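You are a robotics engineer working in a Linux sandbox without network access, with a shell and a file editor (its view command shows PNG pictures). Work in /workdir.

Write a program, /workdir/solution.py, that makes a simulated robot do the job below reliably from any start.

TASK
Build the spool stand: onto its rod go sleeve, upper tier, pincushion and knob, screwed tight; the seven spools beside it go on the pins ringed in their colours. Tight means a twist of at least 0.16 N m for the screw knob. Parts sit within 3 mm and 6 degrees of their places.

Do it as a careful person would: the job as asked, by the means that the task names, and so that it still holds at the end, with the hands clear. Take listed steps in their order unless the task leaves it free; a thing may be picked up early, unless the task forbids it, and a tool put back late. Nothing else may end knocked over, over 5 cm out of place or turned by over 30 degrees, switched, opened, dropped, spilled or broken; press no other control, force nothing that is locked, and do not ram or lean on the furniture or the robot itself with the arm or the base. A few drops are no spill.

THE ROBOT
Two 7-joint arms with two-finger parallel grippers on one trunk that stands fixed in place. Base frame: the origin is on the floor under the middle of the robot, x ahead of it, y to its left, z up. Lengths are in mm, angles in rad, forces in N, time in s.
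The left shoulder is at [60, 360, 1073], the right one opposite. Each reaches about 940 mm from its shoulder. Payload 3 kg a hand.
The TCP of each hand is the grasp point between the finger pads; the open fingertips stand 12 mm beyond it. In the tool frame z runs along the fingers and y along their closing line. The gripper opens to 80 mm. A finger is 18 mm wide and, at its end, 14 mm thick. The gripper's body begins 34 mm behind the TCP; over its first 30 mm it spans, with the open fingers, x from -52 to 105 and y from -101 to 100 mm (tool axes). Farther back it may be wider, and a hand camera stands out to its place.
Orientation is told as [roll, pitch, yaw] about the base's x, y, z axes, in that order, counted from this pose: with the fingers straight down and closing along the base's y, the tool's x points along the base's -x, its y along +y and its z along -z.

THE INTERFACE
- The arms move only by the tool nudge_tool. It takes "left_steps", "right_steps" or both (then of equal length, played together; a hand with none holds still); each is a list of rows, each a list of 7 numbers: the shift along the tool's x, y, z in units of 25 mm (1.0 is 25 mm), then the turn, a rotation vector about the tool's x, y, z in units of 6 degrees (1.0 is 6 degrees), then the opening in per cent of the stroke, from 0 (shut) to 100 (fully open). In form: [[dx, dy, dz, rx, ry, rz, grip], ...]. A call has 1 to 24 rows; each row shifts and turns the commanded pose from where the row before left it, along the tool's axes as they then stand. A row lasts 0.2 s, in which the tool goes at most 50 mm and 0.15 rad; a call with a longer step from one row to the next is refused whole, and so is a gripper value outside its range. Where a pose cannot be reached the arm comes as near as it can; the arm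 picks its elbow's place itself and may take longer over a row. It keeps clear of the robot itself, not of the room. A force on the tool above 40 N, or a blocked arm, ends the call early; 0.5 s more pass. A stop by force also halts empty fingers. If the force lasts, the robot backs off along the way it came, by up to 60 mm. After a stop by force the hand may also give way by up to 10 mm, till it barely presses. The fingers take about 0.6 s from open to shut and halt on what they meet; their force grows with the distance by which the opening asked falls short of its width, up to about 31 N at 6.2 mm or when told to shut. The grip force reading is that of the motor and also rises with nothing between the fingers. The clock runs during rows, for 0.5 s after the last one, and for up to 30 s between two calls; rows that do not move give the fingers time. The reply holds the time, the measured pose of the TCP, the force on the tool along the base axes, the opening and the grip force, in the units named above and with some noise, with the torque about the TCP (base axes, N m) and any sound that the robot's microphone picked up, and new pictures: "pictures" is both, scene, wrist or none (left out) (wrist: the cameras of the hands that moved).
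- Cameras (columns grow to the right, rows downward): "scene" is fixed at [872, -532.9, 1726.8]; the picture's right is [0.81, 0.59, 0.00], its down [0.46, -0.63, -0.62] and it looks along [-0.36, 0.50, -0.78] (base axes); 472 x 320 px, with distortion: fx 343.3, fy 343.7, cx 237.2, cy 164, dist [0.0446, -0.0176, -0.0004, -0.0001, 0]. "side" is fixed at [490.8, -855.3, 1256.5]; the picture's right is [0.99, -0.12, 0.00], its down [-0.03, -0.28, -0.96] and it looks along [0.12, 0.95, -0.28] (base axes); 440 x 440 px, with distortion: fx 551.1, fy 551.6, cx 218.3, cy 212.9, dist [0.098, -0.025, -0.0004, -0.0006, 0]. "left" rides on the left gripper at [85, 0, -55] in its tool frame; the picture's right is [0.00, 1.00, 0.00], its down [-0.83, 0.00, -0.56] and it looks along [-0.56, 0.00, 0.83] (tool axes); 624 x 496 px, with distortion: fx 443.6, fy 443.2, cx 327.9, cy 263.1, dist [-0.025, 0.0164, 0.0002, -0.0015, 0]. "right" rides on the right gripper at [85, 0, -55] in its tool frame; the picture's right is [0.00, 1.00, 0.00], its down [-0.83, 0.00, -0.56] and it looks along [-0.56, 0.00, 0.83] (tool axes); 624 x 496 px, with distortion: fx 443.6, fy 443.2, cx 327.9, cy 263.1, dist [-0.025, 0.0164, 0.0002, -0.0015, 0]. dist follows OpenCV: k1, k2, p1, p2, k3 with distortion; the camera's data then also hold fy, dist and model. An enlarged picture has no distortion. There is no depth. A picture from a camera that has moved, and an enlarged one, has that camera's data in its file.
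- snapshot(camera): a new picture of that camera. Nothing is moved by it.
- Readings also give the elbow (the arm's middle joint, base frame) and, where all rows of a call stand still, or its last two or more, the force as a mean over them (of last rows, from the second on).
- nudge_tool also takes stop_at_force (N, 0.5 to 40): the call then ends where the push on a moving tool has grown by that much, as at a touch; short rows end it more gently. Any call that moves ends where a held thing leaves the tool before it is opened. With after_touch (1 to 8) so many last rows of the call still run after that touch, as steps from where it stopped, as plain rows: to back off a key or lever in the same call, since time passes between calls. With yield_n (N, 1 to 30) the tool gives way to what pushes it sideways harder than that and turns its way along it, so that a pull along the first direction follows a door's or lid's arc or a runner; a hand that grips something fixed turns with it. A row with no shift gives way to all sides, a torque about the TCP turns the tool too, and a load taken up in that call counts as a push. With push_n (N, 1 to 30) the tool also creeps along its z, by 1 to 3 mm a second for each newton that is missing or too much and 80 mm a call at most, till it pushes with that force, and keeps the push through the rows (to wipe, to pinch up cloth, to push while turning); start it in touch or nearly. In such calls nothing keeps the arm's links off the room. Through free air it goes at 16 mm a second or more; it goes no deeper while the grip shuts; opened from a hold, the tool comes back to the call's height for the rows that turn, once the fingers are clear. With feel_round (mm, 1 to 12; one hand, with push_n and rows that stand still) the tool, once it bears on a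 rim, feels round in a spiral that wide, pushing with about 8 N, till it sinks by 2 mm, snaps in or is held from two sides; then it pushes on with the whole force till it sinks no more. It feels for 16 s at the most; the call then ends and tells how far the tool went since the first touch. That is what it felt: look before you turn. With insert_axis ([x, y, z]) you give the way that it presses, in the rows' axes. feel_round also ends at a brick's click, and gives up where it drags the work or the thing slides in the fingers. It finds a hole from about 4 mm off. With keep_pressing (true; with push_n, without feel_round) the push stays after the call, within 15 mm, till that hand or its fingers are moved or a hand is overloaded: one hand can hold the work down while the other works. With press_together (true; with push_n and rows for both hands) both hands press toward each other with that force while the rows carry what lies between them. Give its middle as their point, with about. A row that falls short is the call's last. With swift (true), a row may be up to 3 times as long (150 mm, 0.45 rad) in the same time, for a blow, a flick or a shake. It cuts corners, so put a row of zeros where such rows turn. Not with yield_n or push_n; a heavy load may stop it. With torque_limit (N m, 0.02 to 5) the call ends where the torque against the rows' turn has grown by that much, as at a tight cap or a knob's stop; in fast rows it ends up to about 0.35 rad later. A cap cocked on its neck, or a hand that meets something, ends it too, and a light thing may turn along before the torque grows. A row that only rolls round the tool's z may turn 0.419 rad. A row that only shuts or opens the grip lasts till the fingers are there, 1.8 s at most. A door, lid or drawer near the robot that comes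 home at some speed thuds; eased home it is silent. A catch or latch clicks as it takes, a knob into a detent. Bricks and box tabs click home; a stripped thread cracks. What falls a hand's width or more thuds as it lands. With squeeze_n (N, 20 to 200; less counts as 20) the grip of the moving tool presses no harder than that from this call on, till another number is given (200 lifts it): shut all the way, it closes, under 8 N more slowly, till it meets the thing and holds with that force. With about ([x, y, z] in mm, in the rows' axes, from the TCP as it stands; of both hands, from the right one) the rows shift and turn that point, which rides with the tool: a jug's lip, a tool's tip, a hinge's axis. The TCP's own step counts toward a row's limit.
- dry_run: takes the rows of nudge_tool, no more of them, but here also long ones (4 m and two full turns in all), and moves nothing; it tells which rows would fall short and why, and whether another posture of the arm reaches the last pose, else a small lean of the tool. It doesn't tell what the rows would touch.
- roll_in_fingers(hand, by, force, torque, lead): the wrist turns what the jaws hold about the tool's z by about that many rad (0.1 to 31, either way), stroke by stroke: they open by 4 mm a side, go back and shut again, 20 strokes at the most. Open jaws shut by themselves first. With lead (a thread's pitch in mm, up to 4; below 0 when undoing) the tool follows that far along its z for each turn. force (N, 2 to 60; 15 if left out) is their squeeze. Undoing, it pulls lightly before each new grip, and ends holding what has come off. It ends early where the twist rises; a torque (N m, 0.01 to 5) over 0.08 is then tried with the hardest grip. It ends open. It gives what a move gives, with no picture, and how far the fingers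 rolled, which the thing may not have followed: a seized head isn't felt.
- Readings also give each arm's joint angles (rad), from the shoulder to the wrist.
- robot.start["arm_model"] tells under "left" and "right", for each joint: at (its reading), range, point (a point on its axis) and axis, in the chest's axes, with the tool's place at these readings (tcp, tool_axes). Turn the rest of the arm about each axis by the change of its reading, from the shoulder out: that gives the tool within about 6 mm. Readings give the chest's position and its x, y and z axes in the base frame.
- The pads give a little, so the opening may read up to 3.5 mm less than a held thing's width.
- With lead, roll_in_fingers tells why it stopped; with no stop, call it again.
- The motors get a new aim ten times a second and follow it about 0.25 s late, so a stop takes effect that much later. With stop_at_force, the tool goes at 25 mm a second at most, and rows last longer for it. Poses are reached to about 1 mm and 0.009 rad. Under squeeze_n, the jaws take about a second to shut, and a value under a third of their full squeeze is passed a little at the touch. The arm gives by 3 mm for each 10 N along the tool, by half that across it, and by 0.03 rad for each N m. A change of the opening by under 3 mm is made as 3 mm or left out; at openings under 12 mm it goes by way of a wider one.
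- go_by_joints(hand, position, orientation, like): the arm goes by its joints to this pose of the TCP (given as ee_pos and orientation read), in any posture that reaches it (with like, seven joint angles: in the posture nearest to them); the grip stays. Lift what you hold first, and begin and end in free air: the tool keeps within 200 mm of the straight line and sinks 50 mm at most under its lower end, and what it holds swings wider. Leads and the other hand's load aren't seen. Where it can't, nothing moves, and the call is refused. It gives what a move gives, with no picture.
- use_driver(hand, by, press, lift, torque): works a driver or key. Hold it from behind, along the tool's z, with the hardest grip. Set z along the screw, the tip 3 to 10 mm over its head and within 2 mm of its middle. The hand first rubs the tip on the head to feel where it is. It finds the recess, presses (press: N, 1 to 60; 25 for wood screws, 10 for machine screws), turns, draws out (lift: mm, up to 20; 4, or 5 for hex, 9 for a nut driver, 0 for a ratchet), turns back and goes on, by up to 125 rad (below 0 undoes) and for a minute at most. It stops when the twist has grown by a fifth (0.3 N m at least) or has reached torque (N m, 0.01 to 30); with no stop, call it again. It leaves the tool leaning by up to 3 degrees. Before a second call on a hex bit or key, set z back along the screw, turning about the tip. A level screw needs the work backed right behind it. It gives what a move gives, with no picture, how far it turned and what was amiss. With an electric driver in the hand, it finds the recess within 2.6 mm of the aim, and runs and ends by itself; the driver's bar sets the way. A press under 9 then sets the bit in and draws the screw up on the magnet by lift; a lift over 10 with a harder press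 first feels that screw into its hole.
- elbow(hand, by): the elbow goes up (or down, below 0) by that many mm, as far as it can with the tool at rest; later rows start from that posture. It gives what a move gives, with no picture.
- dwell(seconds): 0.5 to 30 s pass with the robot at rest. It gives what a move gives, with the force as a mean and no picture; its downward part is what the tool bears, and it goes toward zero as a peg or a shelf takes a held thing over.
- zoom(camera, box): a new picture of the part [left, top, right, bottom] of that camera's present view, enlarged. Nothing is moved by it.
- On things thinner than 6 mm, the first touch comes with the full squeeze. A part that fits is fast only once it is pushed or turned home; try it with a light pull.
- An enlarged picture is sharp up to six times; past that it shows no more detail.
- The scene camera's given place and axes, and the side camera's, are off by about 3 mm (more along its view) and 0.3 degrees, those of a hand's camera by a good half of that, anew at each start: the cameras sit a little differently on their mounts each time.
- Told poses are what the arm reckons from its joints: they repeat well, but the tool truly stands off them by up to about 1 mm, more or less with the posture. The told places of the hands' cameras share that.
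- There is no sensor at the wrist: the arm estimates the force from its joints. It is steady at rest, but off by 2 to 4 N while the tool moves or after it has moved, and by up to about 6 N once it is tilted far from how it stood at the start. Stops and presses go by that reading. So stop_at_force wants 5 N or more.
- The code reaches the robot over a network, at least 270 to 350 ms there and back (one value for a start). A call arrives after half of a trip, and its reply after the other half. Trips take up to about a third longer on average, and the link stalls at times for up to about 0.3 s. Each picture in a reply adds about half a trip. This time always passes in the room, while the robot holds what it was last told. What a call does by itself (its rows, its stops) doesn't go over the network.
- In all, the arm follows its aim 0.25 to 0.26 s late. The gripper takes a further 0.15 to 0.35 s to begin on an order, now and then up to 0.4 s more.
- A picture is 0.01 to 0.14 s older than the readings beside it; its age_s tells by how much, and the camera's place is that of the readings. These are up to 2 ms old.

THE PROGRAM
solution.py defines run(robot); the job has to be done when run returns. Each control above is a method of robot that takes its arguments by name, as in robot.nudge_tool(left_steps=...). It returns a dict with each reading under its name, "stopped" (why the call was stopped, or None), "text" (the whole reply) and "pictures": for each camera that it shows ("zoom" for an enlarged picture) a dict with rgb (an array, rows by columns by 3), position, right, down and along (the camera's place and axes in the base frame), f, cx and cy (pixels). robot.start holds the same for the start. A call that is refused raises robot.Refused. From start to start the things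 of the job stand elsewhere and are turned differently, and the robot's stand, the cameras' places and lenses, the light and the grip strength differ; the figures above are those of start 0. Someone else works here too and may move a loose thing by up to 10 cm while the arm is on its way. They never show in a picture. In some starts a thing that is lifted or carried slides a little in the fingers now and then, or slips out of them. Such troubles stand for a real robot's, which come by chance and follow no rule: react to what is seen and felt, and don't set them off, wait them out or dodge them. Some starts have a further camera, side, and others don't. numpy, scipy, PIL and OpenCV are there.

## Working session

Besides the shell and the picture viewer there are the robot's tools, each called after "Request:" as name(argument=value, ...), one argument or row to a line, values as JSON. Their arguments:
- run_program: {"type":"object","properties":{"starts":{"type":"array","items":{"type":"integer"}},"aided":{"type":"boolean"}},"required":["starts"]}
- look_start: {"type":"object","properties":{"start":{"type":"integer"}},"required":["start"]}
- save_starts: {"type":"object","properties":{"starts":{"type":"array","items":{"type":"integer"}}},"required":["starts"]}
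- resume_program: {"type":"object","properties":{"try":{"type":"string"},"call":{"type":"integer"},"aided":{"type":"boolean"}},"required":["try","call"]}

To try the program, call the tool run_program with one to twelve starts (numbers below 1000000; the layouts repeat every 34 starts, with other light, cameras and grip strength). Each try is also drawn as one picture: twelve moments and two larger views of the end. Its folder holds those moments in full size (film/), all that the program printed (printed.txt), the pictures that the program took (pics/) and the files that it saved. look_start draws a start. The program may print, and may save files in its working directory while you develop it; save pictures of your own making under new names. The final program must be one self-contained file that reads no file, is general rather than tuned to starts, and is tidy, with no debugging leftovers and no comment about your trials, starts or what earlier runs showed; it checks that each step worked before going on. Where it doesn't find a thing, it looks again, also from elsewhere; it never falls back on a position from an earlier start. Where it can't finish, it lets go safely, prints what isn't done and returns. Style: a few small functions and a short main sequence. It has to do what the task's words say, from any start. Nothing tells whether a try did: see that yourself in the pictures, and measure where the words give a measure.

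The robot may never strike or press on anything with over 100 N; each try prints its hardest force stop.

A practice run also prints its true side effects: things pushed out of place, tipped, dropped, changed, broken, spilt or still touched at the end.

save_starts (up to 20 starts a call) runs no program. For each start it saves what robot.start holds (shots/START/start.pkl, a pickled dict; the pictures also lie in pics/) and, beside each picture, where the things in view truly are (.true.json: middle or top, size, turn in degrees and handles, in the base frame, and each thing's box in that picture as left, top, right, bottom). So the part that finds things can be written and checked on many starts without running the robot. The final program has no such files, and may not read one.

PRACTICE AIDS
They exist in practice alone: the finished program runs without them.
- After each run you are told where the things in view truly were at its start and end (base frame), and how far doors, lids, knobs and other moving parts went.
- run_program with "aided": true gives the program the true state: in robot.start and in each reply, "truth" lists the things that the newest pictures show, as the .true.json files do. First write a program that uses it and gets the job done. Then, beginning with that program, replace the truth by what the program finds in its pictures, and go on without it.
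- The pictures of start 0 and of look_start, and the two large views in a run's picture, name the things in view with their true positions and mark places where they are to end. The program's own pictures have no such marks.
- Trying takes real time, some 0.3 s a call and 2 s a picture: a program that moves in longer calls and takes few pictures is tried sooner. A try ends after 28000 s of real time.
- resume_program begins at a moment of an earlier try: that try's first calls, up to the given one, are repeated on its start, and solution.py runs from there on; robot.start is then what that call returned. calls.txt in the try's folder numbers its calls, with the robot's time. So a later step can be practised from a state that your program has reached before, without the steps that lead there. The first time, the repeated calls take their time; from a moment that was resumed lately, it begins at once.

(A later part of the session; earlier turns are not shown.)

```bash
cd /workdir && cat src/f_find.py src/g_plan.py
```

```text
# ---------------------------------------------------------------- finding the parts

def ground_grid(pictures, cell, margin=330.0):
    """Points of the counter's plane around the middles of the pictures."""
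    middles = np.array([p.position + p.axes[2] * (COUNTER - p.position[2]) / p.axes[2, 2] for p in pictures])
    xs, ys = (np.arange(middles[:, k].min() - margin, middles[:, k].max() + margin, cell) for k in (0, 1))
    return np.stack(np.meshgrid(xs, ys, [COUNTER], indexing="ij"), -1)[:, :, 0].astype(np.float32)


def from_above(picture, grid, height):
    """The picture laid onto the grid at this height over the counter, and where it has data."""
    coarse = picture.pixels(grid[::4, ::4] + height * UP).astype(np.float32)
    pixels = cv2.warpAffine(coarse, 4.0 * np.eye(2, 3), grid.shape[1::-1], borderMode=cv2.BORDER_REPLICATE)
    return lookup(picture.rgb, pixels), picture.shows(pixels)


def round_faces(pictures, kind):
    """Foot places under the level discs that have the size and height of this kind's face."""
    cell, (radius, height) = 1.5, kind.face
    grid = ground_grid(pictures, cell)
    total, views = 0.0, 0.0
    for picture in pictures:
        rgb, seen = from_above(picture, grid, height)
        total, views = total + edge_field(rgb) * seen[..., None], views + seen
    half = int(radius / cell) + 4
    offsets = np.dstack(np.meshgrid(*[np.arange(-half, half + 1.0)] * 2))
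    rim = np.exp(-0.5 * (np.linalg.norm(offsets, axis=2) - radius / cell) ** 2)
    kernel = doubled(unit(offsets)) * (rim / rim.sum())[..., None]
    mean = total / (views + 0.5)[..., None]
    score = sum(cv2.filter2D(mean[..., k], -1, kernel[..., k]) for k in (0, 1))
    peaks = np.argwhere((score == ndimage.maximum_filter(score, half)) & (score > 0.4))
    return [(grid[at].astype(float), score[at]) for at in map(tuple, peaks)]


def ring_points(centre, radius, height):
    return centre + height * UP + radius * heading(np.arange(0.0, 360.0, 10.0))


def colour_at(pictures, points, parts):
    """The median colour of those points that are in sight, without the brightest where glare pales them."""
    colours = np.vstack([lookup(p.rgb, p.pixels(points))[in_sight(p, points, parts)] for p in pictures])
    if not len(colours):
        return np.array([0.0, 255.0, 255.0])
    count = max(len(colours) // 4 + 1, (colours.max(1) < 230).sum())
    return np.median(colours[np.argsort(colours.sum(1))[:count]], 0)


def colour_gap(rgb, hue):
    """0 for the same hue, about 1 for one 60 degrees off, or between white and a full colour."""
    red, green, blue = np.moveaxis(rgb, -1, 0)
    fullness = np.minimum((1 - rgb.min(-1) / (rgb.max(-1) + 1)) / 0.3, 1.0)
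    seen = fullness * np.exp(1j * np.arctan2(3 ** 0.5 * (green - blue), 2 * red - green - blue))
    return np.abs(seen - (0 if hue is None else np.exp(1j * np.radians(hue))))


def darkest_view(pictures, points):
    """The colours of these points without glare, which moves with the view."""
    darkest = np.full(points.shape, 255.0, np.float32)
    for picture in pictures:
        pixels = picture.pixels(points)
        rgb = lookup(picture.rgb, pixels)
        darker = picture.shows(pixels) & (rgb[..., 0] < darkest[..., 0])
        darkest[darker] = rgb[darker]
    return darkest


def looks_bare(pictures, points):
    red, _, blue = np.moveaxis(darkest_view(pictures, points), -1, 0)
    return (red < 90) & (red - blue < 14)


def has_room(pictures, place, radius, known):
    """Whether this place is clear of the known parts and has bare counter about it."""
    return (all(np.linalg.norm((place - other.middle)[:2]) > radius + other.kind.radius - 8 for other in known)
            and looks_bare(pictures, ring_points(place, radius + 9, 0)).mean() > 0.5)


def fit_any_turn(pictures, part, parts, reach=2.0):
    """Fits a part from each way that it may be turned, takes the best and returns its share."""
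    fits, middle, first = [], part.middle, part.axes
    period = 180 if part.lying else 360 if part.riders else 360 / part.kind.pins[0] if part.kind.pins else 1
    for yaw in np.arange(0.0, period, 15.0):
        axes = upright(yaw) @ first
        part.put(middle - axes[:, 2] * part.kind.height / 2, axes)
        fits.append(locate(pictures, part, parts, reach, 8.0))
    place, axes, share = max(fits, key=lambda fit: fit[2])
    part.put(place, axes)
    return share


def find_standing(pictures, names, known):
    """Those of the named parts that stand upright on the counter, clear of the known ones."""
    found = []
    for kind in dict.fromkeys(WANTED[name][0] for name in names):
        wanted = [name for name in names if WANTED[name][0] is kind]
        spots, costs = [], []
        for place, score in round_faces(pictures, kind):
            if has_room(pictures, place, kind.radius, known + found):
                rgb = colour_at(pictures, ring_points(place, *kind.swatch), [Part("", kind, place)] + known + found)
                spots.append(place)
                costs.append([min(colour_gap(rgb, WANTED[name][1]) + 2 * (0.9 - score), 1.2) for name in wanted])
        for row, column in zip(*linear_sum_assignment(np.reshape(costs, (-1, len(wanted))))):
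            part = Part(wanted[column], kind, spots[row])
            if costs[row][column] < 1.2 and fit_any_turn(pictures, part, known + found) > 0.3:
                found.append(part)
    return found


def find_lying(pictures, name, known):
    """A spool or the sleeve on its side, as a list of one or none: first its colour, then its edges."""
    (kind, hue), cell = WANTED[name], 2.5
    grid, fits = ground_grid(pictures, cell), []
    rgb = darkest_view(pictures, grid + 1.4 * kind.radius * UP)
    patches = (colour_gap(rgb, hue) < 0.55) & (rgb.max(-1) > (100 if hue is None else 40))
    labels, _ = ndimage.label(ndimage.binary_opening(ndimage.binary_closing(patches), np.ones((2, 2))))
    areas = np.bincount(labels.ravel()) * cell ** 2 / (2 * kind.radius * kind.height)
    for label in np.flatnonzero((areas > 0.2) & (areas < 1.7)):
        middle = grid[labels == label].mean(0)
        if has_room(pictures, middle, kind.radius, known):
            part = Part(name, kind, middle + [-kind.height / 2, 0, kind.radius], ON_ITS_SIDE)
            fits.append((fit_any_turn(pictures, part, known, 8.0), part))
    return [part for share, part in sorted(fits, key=lambda fit: fit[0])[-1:] if share > 0.35]


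def assign_seats(pictures, parts):
    """Gives each part its host and seat; a spool's pin is the one ringed in its colour."""
    base, tier = parts["base"], parts["tier"]
    level = BASE.pins[2]
    for name in ("sleeve", "tier", "pincushion", "knob"):
        parts[name].host, parts[name].seat = base, level * UP
        level += parts[name].kind.height
    spools = {parts[f"{colour} spool"]: hue for colour, hue in THREAD_HUES.items()}
    seats = [(host, at + host.kind.pins[2] * UP) for host in (base, tier) for at in pin_places(*host.kind.pins[:2])]
    seats = [(host, seat) for host, seat in seats
             if not any(spool.mounted and spool.host is host and np.allclose(spool.seat, seat) for spool in spools)]
    rings = [colour_at(pictures, ring_points(host.place + host.axes @ seat, 12, 0), parts.values())
             for host, seat in seats]
    loose = [spool for spool in spools if not spool.mounted]
    costs = [[colour_gap(rgb, spools[spool]) ** 2 for rgb in rings] for spool in loose]
    for spool, column in zip(loose, linear_sum_assignment(np.reshape(costs, (len(loose), len(rings))))[1]):
        spool.host, spool.seat = seats[column]


def find_stand(pictures, base):
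    """Finds the base again, with what it carries."""
    fits = []
    for place in [base.place, *(place for place, _ in round_faces(pictures, BASE))]:
        base.put(place, base.axes)
        fits.append((fit_any_turn(pictures, base, []), base.place, base.axes))
    base.put(*max(fits, key=lambda fit: fit[0])[1:])
    return base.family()


def find_parts(pictures, base=None):
    """The parts in these pictures by name. One that has left its seat is looked for with the loose ones."""
    stand = find_stand(pictures, base) if base else []
    found = [part for part in stand if part.riders or not in_view(pictures, part, stand)
             or locate(pictures, part, stand, 1.0)[2] > 0.3 or part is base]
    found += find_standing(pictures, [name for name in WANTED if name not in [part.name for part in found]], found)
    for name, (kind, _) in WANTED.items():
        if kind in (SPOOL, SLEEVE) and name not in [part.name for part in found]:
            found += find_lying(pictures, name, found)
    parts = {part.name: part for part in found}
    for part in stand:
        if parts.setdefault(part.name, part) is not part:
            part.host.riders.remove(part)
    return parts


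# ---------------------------------------------------------------- mapping the rest of the counter

def edge_agreement(pictures, grid, height):
    """How well the pictures agree that a level edge lies at this height, and their number."""
    total, power, views = 0.0, 0.0, 0.0
    for picture in pictures:
        rgb, seen = from_above(picture, grid, height)
        grey = cv2.GaussianBlur(np.sqrt(rgb @ np.float32([0.5, 0.35, 0.15])), (0, 0), 0.7)
        slope = cv2.Sobel(grey, -1, 1, 0, scale=1 / 8) + 1j * cv2.Sobel(grey, -1, 0, 1, scale=1 / 8)
        slope *= cv2.erode(seen.astype(np.float32), np.ones((5, 5))) / np.hypot(np.abs(slope), 0.25)
        total, power, views = total + slope, power + np.abs(slope) ** 2, views + seen
    pairs = np.maximum(views * (views - 1), 2)
    return cv2.GaussianBlur((np.abs(total) ** 2 - power) / pairs, (0, 0), 1.5), views


def height_map(pictures, grid):
    """Heights over the counter of the edges that several pictures agree on."""
    cell, levels = grid[1, 0, 0] - grid[0, 0, 0], np.arange(0.0, 160.0, 5.0)
    scores = []
    for height in levels:
        agreement, views = edge_agreement(pictures, grid, height)
        scores.append((agreement * np.minimum(views / 3.5, 1)).astype(np.float32))
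    votes = np.zeros((len(levels), *grid.shape[:2]), np.uint8)
    for picture in pictures:
        rays = grid[::2, ::2] - picture.position
        rays = rays[picture.shows(picture.pixels(grid[::2, ::2]))]
        reach = (COUNTER + levels[:, None] - picture.position[2]) / rays[:, 2]
        cells = (picture.position[:2] + reach[..., None] * rays[:, :2] - grid[0, 0, :2]) / cell
        along = np.array([lookup(score, at[:, ::-1]) for score, at in zip(scores, cells)])
        best = along.argmax(0)
        rival = np.where(np.abs(np.arange(len(levels))[:, None] - best) > 4, along, 0).max(0)
        sure = np.flatnonzero((along.max(0) > 0.3) & (along.max(0) > rival + 0.12))
        hit = np.zeros(votes.shape, bool)
        hit[(best[sure], *cells[best[sure], sure].round().astype(int).clip(0, np.array(grid.shape[:2]) - 1).T)] = True
        votes += ndimage.maximum_filter(hit, (3, 2, 2))
    solid = votes >= 2
    labels, _ = ndimage.label(solid, np.ones((3, 3, 3)))
    solid &= (np.bincount(labels.ravel()) > 60)[labels]
    return (solid * levels[:, None, None]).max(0)


def covering_posts(grid, mask, top):
    """A few posts of this height that cover the mask."""
    cell = grid[1, 0, 0] - grid[0, 0, 0]
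    depth, posts = ndimage.distance_transform_edt(mask) * cell, []
    points, depth = grid[mask][:, :2], depth[mask]
    uncovered = depth > 0
    while uncovered.any():
        gaps = np.linalg.norm(points - points[uncovered][np.argmax(depth[uncovered])], axis=1)
        best = np.argmax(np.where(gaps <= depth + 3, depth - 0.01 * gaps, -1))
        posts.append([*points[best], depth[best] - 2, top])
        uncovered &= np.linalg.norm(points - points[best], axis=1) > depth[best] + 6
    return posts


def clutter_posts(grid, heights, bare):
    """Posts over the raised patches. A small patch counts only beside something on the counter."""
    posts, beside = [], ndimage.distance_transform_edt(bare)
    for low, high, cells in ((20, 40, 2), (40, 70, 18), (70, 110, 8), (110, 160, 0)):
        patches = ndimage.binary_closing((heights >= low) & (heights < high), iterations=2)
        labels, count = ndimage.label(ndimage.binary_dilation(patches, iterations=3))
        for patch in (patches & (labels == label) for label in range(1, count + 1)):
            if patch.sum() > 150 or (patch.sum() > 12 and np.median(beside[patch]) < cells):
                top = COUNTER + np.percentile(heights[patch], 90) + 1
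                posts += covering_posts(grid, ndimage.binary_fill_holes(patch), top)
    posts = np.reshape(posts, (-1, 4))
    # The top of a tall thing lies outside the pictures: behind its rim, take it to be taller.
    unseen = posts[posts[:, 3] > COUNTER + 112]
    unseen[:, :2] += 42 * unit(unseen[:, :2])
    unseen[:, 3] = COUNTER + 225
    return np.vstack([posts, unseen])


def map_counter(pictures, parts):
    """Posts that cover the clutter, and spots [x, y, free radius] of the bare counter."""
    cell = 2.5
    grid = ground_grid(pictures, cell)
    heights, bare = height_map(pictures, grid), looks_bare(pictures, grid)
    for x, y, radius, top in posts_of(parts):
        near = np.linalg.norm(grid[..., :2] - [x, y], axis=2) < radius + 10
        heights[near & (heights < top + 25 - COUNTER)] = 0
        bare |= near
    labels, _ = ndimage.label(ndimage.binary_opening(bare, iterations=3))
    counter = ndimage.binary_closing(labels == np.argmax(np.bincount(labels[labels > 0])), iterations=3)
    outline_cells = cv2.convexHull(np.argwhere(counter)[:, ::-1].astype(np.int32))
    inland = ndimage.binary_erosion(cv2.fillConvexPoly(np.zeros(bare.shape, np.uint8), outline_cells, 1), iterations=8)
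    posts = clutter_posts(grid, heights * inland, bare | ~inland)
    posts = posts[(posts[:, 2] > 3) | (room_among(posts, posts_of(parts)) > 17)]    # halos of the parts
    spots = np.dstack([grid[..., :2], ndimage.distance_transform_edt(counter) * cell])[::8, ::8].reshape(-1, 3)
    spots[:, 2] = np.minimum(spots[:, 2], room_among(spots, posts))
    return posts, spots[spots[:, 2] > 30].astype(float)


# ---------------------------------------------------------------- planning single moves

HOVER = 70.0       # height over a grip from which the hand looks, comes down and leaves
PLAY = 9.0         # how much wider than a part the fingers open
MARGIN = 10.0      # room that is kept on the way between two places
EASE = 0.12        # rad to spare in every joint at a grip
ROD_TOP = COUNTER + BASE.height
BODY = np.array([[0, 0, 200, 1250], [190, -360, 150, 1560]])    # posts: the trunk, and the right arm at rest


def moved(poses, up=0.0, back=0.0):
    """The poses raised, and drawn back on the level against the way that the fingers point."""
    way = up * UP - back * np.sign(poses[..., 4:5]) * heading(poses[..., 3])
    return poses + way @ np.eye(3, 5)


def swung(tilt):
    return tilt - 90 * np.sign(tilt)


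def hand_bars(kind):
    return np.vstack([HAND_BODY, finger_bars(kind.width + PLAY)])


def hang_of_hand(kind, tilts):
    """How far the lowest point of the hand lies under the TCP."""
    bars, tilts = hand_bars(kind), np.radians(tilts)[:, None]
    return (bars[:, 1] * np.cos(tilts) + bars[:, 0] * np.sin(tilts)).max(1)


def grip_offsets(kind, tilts):
    """Height of the TCP over a part's foot, and its set-back: flat grips use the fingertips."""
    return np.maximum(kind.hold, hang_of_hand(kind, tilts) + 5), 6.0 * (np.abs(tilts) > 32)


def hand_room(poses, kind, posts, loaded=False):
    """Room at each pose around a hand that is set for this kind of part, or holds one."""
    room = bars_clearance(hand_bars(kind), poses, posts)
    if loaded:
        hold, back = grip_offsets(kind, poses[:, 4])
        feet = moved(poses, -hold[:, None], -back[:, None])
        beside = np.linalg.norm(feet[:, None, :2] - posts[:, :2], axis=2) - posts[:, 2] - kind.radius
        room = np.minimum(room, gap(beside, feet[:, 2:3] - posts[:, 3]).min(1))
    return room


def arm_room(arm, q, posts):
    return balls_clearance(*arm.kin.spheres(q), np.vstack([posts, BODY * [1, arm.kin.side, 1, 1]]))


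def ways_between(arm, start, goal, lofty):
    """Ways up, across and down as six poses each: the short ones first, and those that cross at `lofty` or above."""
    def exits(pose, level):
        inward, rise = unit((arm.kin.shoulder - pose[:3]) * [1, 1, 0]) @ np.eye(3, 5), max(level - pose[2], 0)
        return [[pose, moved(pose, min(first, rise)), moved(pose, rise) + back * inward]
                for first, back in ((rise, 0), (0, 70), (40, 70), (0, 150))]
    low, high = sorted([start[2], goal[2]])
    levels = {*(high + np.array([0, 25, 55, 95, 145, 205])), *np.arange(high - 45, low + 20, -45), max(lofty, low)}
    ways = np.array([out + back[::-1] for level in levels for out, back in product(exits(start, level), exits(goal, level))])
    lengths, crossing = np.linalg.norm(np.diff(ways[..., :3], axis=1), axis=2).sum(1), ways[:, 2:4, 2]
    return ways[np.argsort(lengths + np.abs(crossing - high).sum(1) + 1000 * (crossing.min(1) < lofty - 1))]


def route(arm, q, start, goal, kind, posts, loaded=False):
    """A clear way to the goal, a long one higher than the rod if it can: its waypoints and the last posture."""
    ends = np.array([start, goal])
    is_long = np.linalg.norm((goal - start)[:2]) > 130 and kind is not BASE
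    ways = ways_between(arm, start, goal, is_long * (ROD_TOP + MARGIN + grip_offsets(kind, ends[:, 4])[0].max()))
    at_start, at_goal = hand_room(ends, kind, posts, loaded) - 0.5

    def is_clear(way, margin):
        legs = [np.linspace(a, b, steps_between(a, b, 6, 3) + 1) for a, b in zip(way[1:4], way[2:5])]
        needed = np.repeat(np.minimum([at_start, margin, at_goal], margin), [len(leg) for leg in legs])
        return all((hand_room(np.vstack(legs)[::k], kind, posts, loaded) > needed[::k]).all() for k in (8, 1))

    for margin, batch in product((MARGIN, MARGIN / 2), np.split(ways, [6, 30])):
        batch = batch[[is_clear(way, margin) for way in batch]]
        postures, sound = np.tile(q, (len(batch), 1)), np.ones(len(batch), bool)
        for leg in range(5 if len(batch) else 0):
            for _, postures, ease in arm.kin.follow(postures, batch[:, leg], batch[:, leg + 1], 30, 10):
                sound &= (ease > 0) & (arm_room(arm, postures, posts) > (margin + 5) * (0 < leg < 4))
        if sound.any():
            return batch[sound][0, 1:], postures[sound][0]
    return None


@dataclass
class Site:
    """A place where a part is taken or left."""
    foot: np.ndarray
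    rise: float = HOVER       # the part comes and goes by a point so far above
    back: float = 0.0         # and so far toward the wrist
    host: Part = None
    turn: float = None        # by how much the part should be turned on its way here
    along: float = None       # bearing of a part that lies here; `foot` is then its middle

    def over(self, poses):
        return moved(poses, self.rise, self.back)


def grip_poses(kind, site):
    """The ways to hold a part at this site. One that lies is held as if it stood, swung by a right angle."""
    tilts, yaws = kind.tilts, np.arange(-255.0, 256.0, 7.5)
    if site.along is not None:
        tilts = [t for t in tilts if abs(t) >= 35 or kind.endwise]
        yaws = (site.along + 90 * kind.endwise) % 180 + np.array([-360, -180, 0, 180])
    elif site.back or kind is KNOB and site.host:
        tilts = [t for t in tilts if abs(t) >= 20] if site.back else [0]
    yaw, tilt = np.array(list(product(yaws[np.abs(yaws) < 256], tilts))).T
    hold, back = grip_offsets(kind, tilt)
    poses = np.column_stack([np.tile(site.foot, (len(yaw), 1)), yaw, tilt])
    if site.along is None:
        return moved(poses, hold[:, None], back[:, None])
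    if not kind.endwise:
        poses = moved(poses, 0, kind.height / 2 - hold[:, None])
        poses[:, 4] = swung(tilt)
    poses[:, 2] = COUNTER + np.maximum(kind.radius + 6, hang_of_hand(kind, poses[:, 4]) + 2)
    return poses[poses[:, 2] < COUNTER + kind.radius + 10.5]


def room_at(poses, kind, site, posts):
    """Room about grips at a site. What stands over the part itself overhangs, and spares the fingers."""
    if not site.back:
        return hand_room(poses, kind, posts)
    apart = np.linalg.norm(posts[:, :2] - site.foot[:2], axis=1) > posts[:, 2] + kind.radius + 2
    return np.min([hand_room(poses, kind, posts[apart]), bars_clearance(HAND_BODY, poses, posts),
                   hand_room(moved(poses, site.rise / 3, site.back), kind, posts, True)], 0)


def stances(arm, kind, site, posts, own, least_ease):
    """The grips of a part at this site that the arm reaches with room to spare, and their costs."""
    poses = grip_poses(kind, site)
    poses = poses[np.linalg.norm(poses[:, :3] - 200 * tool_axes(poses)[..., 2] - arm.kin.shoulder, axis=1) < 830]
    room, screwed = room_at(poses, kind, site, posts), kind is KNOB and site.host
    keep = ((room.min(initial=99) if screwed else room) > 2.5) & (hand_room(poses, kind, posts_of(own)) > 1.5)
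    poses, room = poses[keep], room[keep]
    if not len(poses):
        return poses, room
    q, ease = np.tile(arm.rest_posture, (len(poses), 1)), 9.0
    for start, end in ((arm.rest, site.over(poses)), (site.over(poses), poses)):
        for _, q, spare in arm.kin.follow(q, start, end, 90, 22):
            ease = np.minimum(ease, spare)
    room = np.minimum(room, arm_room(arm, q, posts) - 6)
    cost = (np.maximum(14 - room, 0) ** 2 / 10 + 12 * np.maximum(0.4 - ease, 0) + 60 * np.maximum(0.2 - ease, 0)
            + np.abs(poses[:, 3]) / 200 + np.abs(poses[:, 4]) / 40 + (poses[:, 4] < 0))
    keep = (room > 2.5) & (ease > least_ease)
    return poses[keep], cost[keep]


@dataclass
class Move:
    arm: Arm
    part: Part
    kind: Kind
    source: Site
    target: Site
    take: np.ndarray
    leave: np.ndarray
    cost: float


def pairings(part, target, takes, leaves):
    """For each tilt the cheapest pair of grips; a steady tilt keeps a standing part upright."""
    (take, take_cost), (leave, leave_cost) = takes, leaves
    turn = leave[:, 3] - take[:, 3:4]
    cost = take_cost[:, None] + leave_cost + np.abs(turn) / 200
    if target.turn is not None:
        cost += (wrap(3 * (turn - target.turn)) / 60) ** 2 if part.kind is TIER else (turn - target.turn) ** 2
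    standing = swung(take[:, 4:]) if part.lying and target.along is None else take[:, 4:]
    for tilt in np.intersect1d(standing, leave[:, 4]):
        costs = np.where((standing == tilt) & (leave[:, 4] == tilt), cost, np.inf)
        i, j = np.unravel_index(np.argmin(costs), costs.shape)
        yield take[i], leave[j], costs[i, j]


def rehearse(move, posts):
    """Whether there is a way from rest to the part and on to its new site."""
    arm, kind, over_part = move.arm, move.kind, move.source.over(move.take)
    there = route(arm, arm.rest_posture, arm.rest, over_part, kind, np.vstack([posts, posts_of(move.part.family())]))
    return bool(there and route(arm, there[1], over_part, move.target.over(move.leave), kind, posts, True))
```

```bash
cd /workdir && cat src/h_order.py src/hw_watch.py
```

```text
# ---------------------------------------------------------------- choosing the next move

def seat_of(part):
    """Where a part belongs. The tier is turned so that one of its pins faces the robot."""
    foot = part.host.place + part.host.axes @ part.seat
    turn = bearing(-foot) - bearing(part.axes[:, 0]) if part.kind is TIER else None
    length = PIN_LENGTH if part.kind is SPOOL else BASE.height - part.seat[2]
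    return Site(foot, length + MARGIN + 2, host=part.host, turn=turn)


def next_part(parts):
    """The part whose turn it is: the tier covers the lower pins, and far pins come first."""
    def spools(host):
        return sorted((part for part in parts.values() if part.kind is SPOOL and part.host is parts[host]),
                      key=lambda spool: -np.linalg.norm(seat_of(spool).foot))
    order = [parts["sleeve"], *spools("base"), parts["tier"], *spools("tier"), parts["pincushion"], parts["knob"]]
    return next((part for part in order if not part.mounted), None)


def outlook(parts, clutter, base_site=None):
    """Builds the stand in thought: for each loose part its seat, and what is in the way by then."""
    parts, ahead = deepcopy(parts), {}
    base = parts["base"]
    if base_site:
        base.put(base_site.foot, upright(base_site.turn) @ base.axes)
    while part := next_part(parts):
        seat = seat_of(part)
        ahead[part.name] = seat, np.vstack([clutter, posts_of(base.family())])
        part.axes = upright(seat.turn or 0) @ part.axes
        part.mount()
    return ahead


def cheapest(grips):
    return min(costs.min(initial=np.inf) for _, costs in grips)


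class Planner:
    """Knows the parts, the clutter and the free spots of the counter, and picks the moves."""

    def __init__(self, arms):
        self.arms, self.parts, self.clutter, self.spots = arms, {}, None, None
        self.good_base_place, self.base_shifts, self.knob_tight = np.zeros(3), 0, False
        self.failures, self.least_ease = Counter(), EASE

    def posts(self, *left_out):
        gone = [member for part in left_out for member in part.family()]
        return np.vstack([self.clutter, posts_of(part for part in self.parts.values() if part not in gone)])

    def loose(self):
        return [part for part in self.parts.values() if part.host and not part.mounted]

    def site_of(self, part):
        """Where a part is. From beside something tall, which may overhang, it leaves aslant."""
        tall = self.clutter[self.clutter[:, 3] > COUNTER + HOVER]
        if part.lying:
            return Site(part.middle, along=bearing(part.axes[:, 2]))
        if part.host and room_among(part.place[None], tall)[0] < part.kind.radius + MARGIN / 2:
            return Site(part.place, 45.0, 40.0)
        return Site(part.place)

    def grips(self, kind, site, posts, own=()):
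        return [stances(arm, kind, site, posts, own, self.least_ease) for arm in self.arms]

    def takes(self, part, posts):
        return self.grips(part.kind, self.site_of(part), posts, part.family())

    def trim_clutter(self):
        """The map errs on the safe side; beside a part that can't be taken otherwise, that margin is given up."""
        mapped, trims = self.clutter, np.zeros(len(self.clutter))
        for part in self.loose():
            near = np.linalg.norm(mapped[:, :2] - part.place[:2], axis=1) < 150
            for trim in (0, 4, 8, 12, 0):
                self.clutter = mapped - np.outer(np.maximum(trims, trim * near), [0, 0, 1, 1])
                if cheapest(self.takes(part, self.posts(*self.loose()))) < 20:
                    break
            trims = np.maximum(trims, trim * near)

    def moves(self, part, target, takes, leaves):
        """The ways from these grips to those; one like a move that has failed costs more."""
        moves = [Move(arm, part, part.kind, self.site_of(part), target, take, leave,
                      cost + 15 * self.failures[part.name, arm.hand, take[4]])
                 for arm, *grips in zip(self.arms, takes, leaves) for take, leave, cost in pairings(part, target, *grips)]
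        return [move for move in moves if move.cost < 50]

    def first_sound(self, moves):
        ranked = sorted(moves, key=lambda move: move.cost)[:10]
        return next((move for move in ranked if rehearse(move, self.posts(move.part))), None)

    def direct(self, part, site):
        posts = self.posts(part)
        if site.host or room_among(site.foot[None], posts)[0] > part.kind.radius + MARGIN:
            return self.first_sound(self.moves(part, site, self.takes(part, posts), self.grips(part.kind, site, posts)))
        return None

    def free_spots(self, part):
        """Spots for a part, the roomiest and nearest to the robot first, well apart."""
        room = np.minimum(self.spots[:, 2], room_among(self.spots, self.posts())) - part.kind.radius
        merit = np.where(room > 22, np.minimum(room, 60) - 0.2 * np.linalg.norm(self.spots[:, :2], axis=1), -np.inf)
        while np.isfinite(merit.max(initial=-np.inf)):
            spot = self.spots[np.argmax(merit), :2]
            merit[np.linalg.norm(self.spots[:, :2] - spot, axis=1) < 55] = -np.inf
            yield np.array([*spot, COUNTER])

    def park(self, part, in_the_way=lambda part: False):
        """A move to a free spot from which the part can go on to its seat."""
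        posts, (seat, posts_then) = self.posts(part), outlook(self.parts, self.clutter)[part.name]
        takes, moves = self.takes(part, posts), []
        if cheapest(takes) == np.inf:
            return None
        leaves = self.grips(part.kind, seat, posts if part is next_part(self.parts) else posts_then)
        for count, spot in enumerate(self.free_spots(part)):
            if count > 12 and moves or cheapest(leaves) == np.inf:
                break
            parked = replace(part, place=spot, axes=np.eye(3) if part.lying else part.axes)
            if not in_the_way(parked):
                there = self.grips(part.kind, Site(spot), np.vstack([posts, posts_then[len(self.clutter):]]))
                onward = [move.cost for move in self.moves(parked, seat, there, leaves)]
                moves += [replace(move, cost=move.cost + min(onward))
                          for move in self.moves(part, Site(spot), takes, there) if onward]
        return self.first_sound(moves)

    def fetch(self, part):
        """Carries a lying part by its ends into the open, to lie there pointing at the robot."""
        ends = replace(part.kind, width=part.kind.height, tilts=(0, 15, 30, -15, -30, -45, -55), endwise=True)
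        posts, moves = self.posts(part), []
        takes = self.grips(ends, self.site_of(part), posts)
        for spot in islice(self.free_spots(part), 8):
            site = Site(spot + ends.radius * UP, along=bearing(spot))
            onward = cheapest(self.grips(part.kind, site, posts))
            moves += [replace(move, kind=ends, cost=move.cost + onward)
                      for move in self.moves(part, site, takes, self.grips(ends, site, posts)) if onward < 20]
        return self.first_sound(moves)

    def clear_way(self, part, site=None, depth=2):
        """Parks a loose part that is in the way of the best grips of this one."""
        fixed = self.posts(part, *self.loose())
        takes = self.takes(part, fixed)
        wanted = [(cost + 25, [pose]) for poses, costs in takes for pose, cost in zip(poses, costs)]
        if site:
            moves = self.moves(part, site, takes, self.grips(part.kind, site, fixed))
            wanted += [(move.cost, [move.take, move.leave]) for move in moves]
        options = []
        for cost, poses in sorted(wanted, key=lambda want: want[0])[:60]:
            def in_the_way(other, poses=np.array(poses)):
                return hand_room(poses, part.kind, posts_of([other]), True).min() < MARGIN
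            blockers = [other for other in self.loose() if other is not part and in_the_way(other)]
            options += [(cost + 8 * len(blockers), other, in_the_way) for other in blockers]
        tried = set()
        for _, other, in_the_way in sorted(options, key=lambda option: option[0]):
            if other not in tried:
                tried.add(other)
                if move := self.park(other, in_the_way) or (depth > 1 and self.clear_way(other, None, depth - 1)):
                    return move
        return None

    def near_stand(self):
        return [part for part in self.loose() if np.linalg.norm(part.place - self.parts["base"].place) < 260]

    def hardships(self, base_site=None):
        """The costs of the best grips at the seats, and of the parts beside the bare base."""
        ahead = outlook(self.parts, self.clutter, base_site)
        for name in reversed(ahead):
            yield cheapest(self.grips(self.parts[name].kind, *ahead[name]))
        for part in self.near_stand():
            yield min(cheapest(self.takes(part, next(iter(ahead.values()))[1])), 90)

    def base_sites(self):
        """Places on the counter for the base, nearer to the robot, and their prices: the less change the better."""
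        base = self.parts["base"]
        toward = [unit((arm.kin.shoulder - base.place) * [1, 1, 0]) for arm in self.arms]
        for (reach, price), turn, way in product(((43, 0), (85, 40), (130, 60)), (0.0, -22.5, 22.5, 45.0), (*toward, sum(toward))):
            foot = base.place + reach * unit(way)
            if (self.spots[:, 2] - np.linalg.norm(self.spots[:, :2] - foot[:2], axis=1)).max() > BASE.radius:
                yield Site(foot, 5.0, turn=turn), price + abs(turn) / 5 + 30 * (turn > 30)

    def shift_base(self, to_beat):
        """Draws the base to where the rest of the job is easiest, if that costs less than `to_beat`."""
        base, options = self.parts["base"], []
        if self.base_shifts >= 4 or self.parts["pincushion"].mounted:
            return None
        for site, price in self.base_sites():
            totals = list(takewhile(lambda total: total < to_beat, accumulate(self.hardships(site), initial=price)))
            if len(totals) > len(self.loose()) + len(self.near_stand()):
                options.append((totals[-1], site))
                to_beat = min(to_beat, totals[-1] + 15)
        moves = (self.direct(base, site) or self.clear_way(base, site) for _, site in sorted(options, key=lambda option: option[0]))
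        return next(filter(None, moves), None)

    def settle_base(self):
        """Shifts the base where the job is hard or impossible as it stands."""
        place = self.parts["base"].place
        if np.linalg.norm(place - self.good_base_place) > 15:
            costs = list(self.hardships())
            if max(costs) > 16 and (move := self.shift_base(sum(costs) - 10)):
                return move
            self.good_base_place = place
        return None

    def rescue(self):
        """Parks a part that the growing stand would make hard to reach."""
        ahead = outlook(self.parts, self.clutter)
        for part in self.near_stand():
            later = cheapest(self.takes(part, ahead[part.name][1]))
            if later > 9 and later > cheapest(self.takes(part, self.posts(*self.loose()))) + 4:
                if move := self.park(part) or self.clear_way(part):
                    return move
        return None

    def next_move(self):
        """The best move; only if there is none may an arm go nearer to the end of its reach."""
        part = next_part(self.parts)
        seat = seat_of(part)
        for self.least_ease in (EASE, EASE / 4):
            move = (self.settle_base() or self.rescue() or self.direct(part, seat) or self.park(part)
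                    or part.lying and self.fetch(part) or self.clear_way(part, seat) or self.shift_base(np.inf))
            if move:
                break
        self.least_ease = EASE
        return move

    def note_failed(self, move):
        self.failures[move.part.name, move.arm.hand, move.take[4]] += 1

    def note_done(self, move):
        if move.part.kind is BASE:
            self.good_base_place, self.base_shifts = move.part.place, self.base_shifts + 1


# ---------------------------------------------------------------- noticing what has been moved

def silhouette(camera, shape, place=np.zeros(3), axes=np.eye(3)):
    """The pixels that a shape covers, and those right beside them."""
    mask = np.zeros(camera.usable.shape, np.uint8)
    for x, y, radius, bottom, top in shape:
        rim = [x, y, 0] + radius * heading(np.arange(0.0, 360.0, 30.0))
        pixels = camera.pixels(place + np.vstack([rim + bottom * UP, rim + top * UP]) @ axes.T)
        cv2.fillConvexPoly(mask, cv2.convexHull(pixels.round().astype(np.int32)), 1)
    return cv2.dilate(mask, np.ones((5, 5))) > 0


def silhouette_of(camera, part):
    return silhouette(camera, part.whole_shape(), part.place, part.axes)


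def likeness(a, b):
    """Correlation of two lists of colours; the light and shade on them count for little."""
    a, b = (np.sqrt(colours) - np.sqrt(colours).mean(0) for colours in (a, b))
    return (a * b).sum() / np.sqrt((a * a).sum() * (b * b).sum() + 1e-6)


class Watch:
    """Compares the fixed camera's pictures, part by part, with one taken before the move."""

    def __init__(self, robot, planner):
        self.robot, self.planner = robot, planner
        self.before, self.open_before, self.alarms = None, None, 0

    def view(self, shot):
        picture = Picture(shot, np.array(shot["position"]))
        return picture, ~silhouette(picture, np.vstack([arm.cylinders() for arm in self.planner.arms]))

    def snapshot(self):
        return self.robot.snapshot(camera="scene")["pictures"]["scene"]

    def forget(self):
        self.before = None

    def renew(self, busy=None):
        """Checks a new picture and keeps it as the one to compare with."""
        shot = self.snapshot()
        self.check(shot, busy)
        self.before, self.open_before = self.view(shot)

    def expect_to_move(self, part):
        self.open_before &= ~silhouette_of(self.before, part)

    def likenesses(self, shot, busy):
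        now, open_now = self.view(shot)
        open_now &= self.open_before & (now.usable > 0) & ~(silhouette_of(now, busy) if busy else np.False_)
        for part in self.planner.parts.values():
            outline_px = silhouette_of(now, part)
            pixels = outline_px & open_now
            if not part.mounted and pixels.sum() > min(0.7 * outline_px.sum(), 700):
                yield part.name, likeness(self.before.rgb[pixels], now.rgb[pixels])

    def check(self, shot, busy=None):
        """Raises a setback if something other than the busy part has changed, but not thrice in one move."""
        if self.before and self.alarms < 2:
            for name, like in self.likenesses(shot, busy):
                if like < 0.5:
                    self.alarms += 1
                    raise Setback(f"the {name} seems to have been moved")
```

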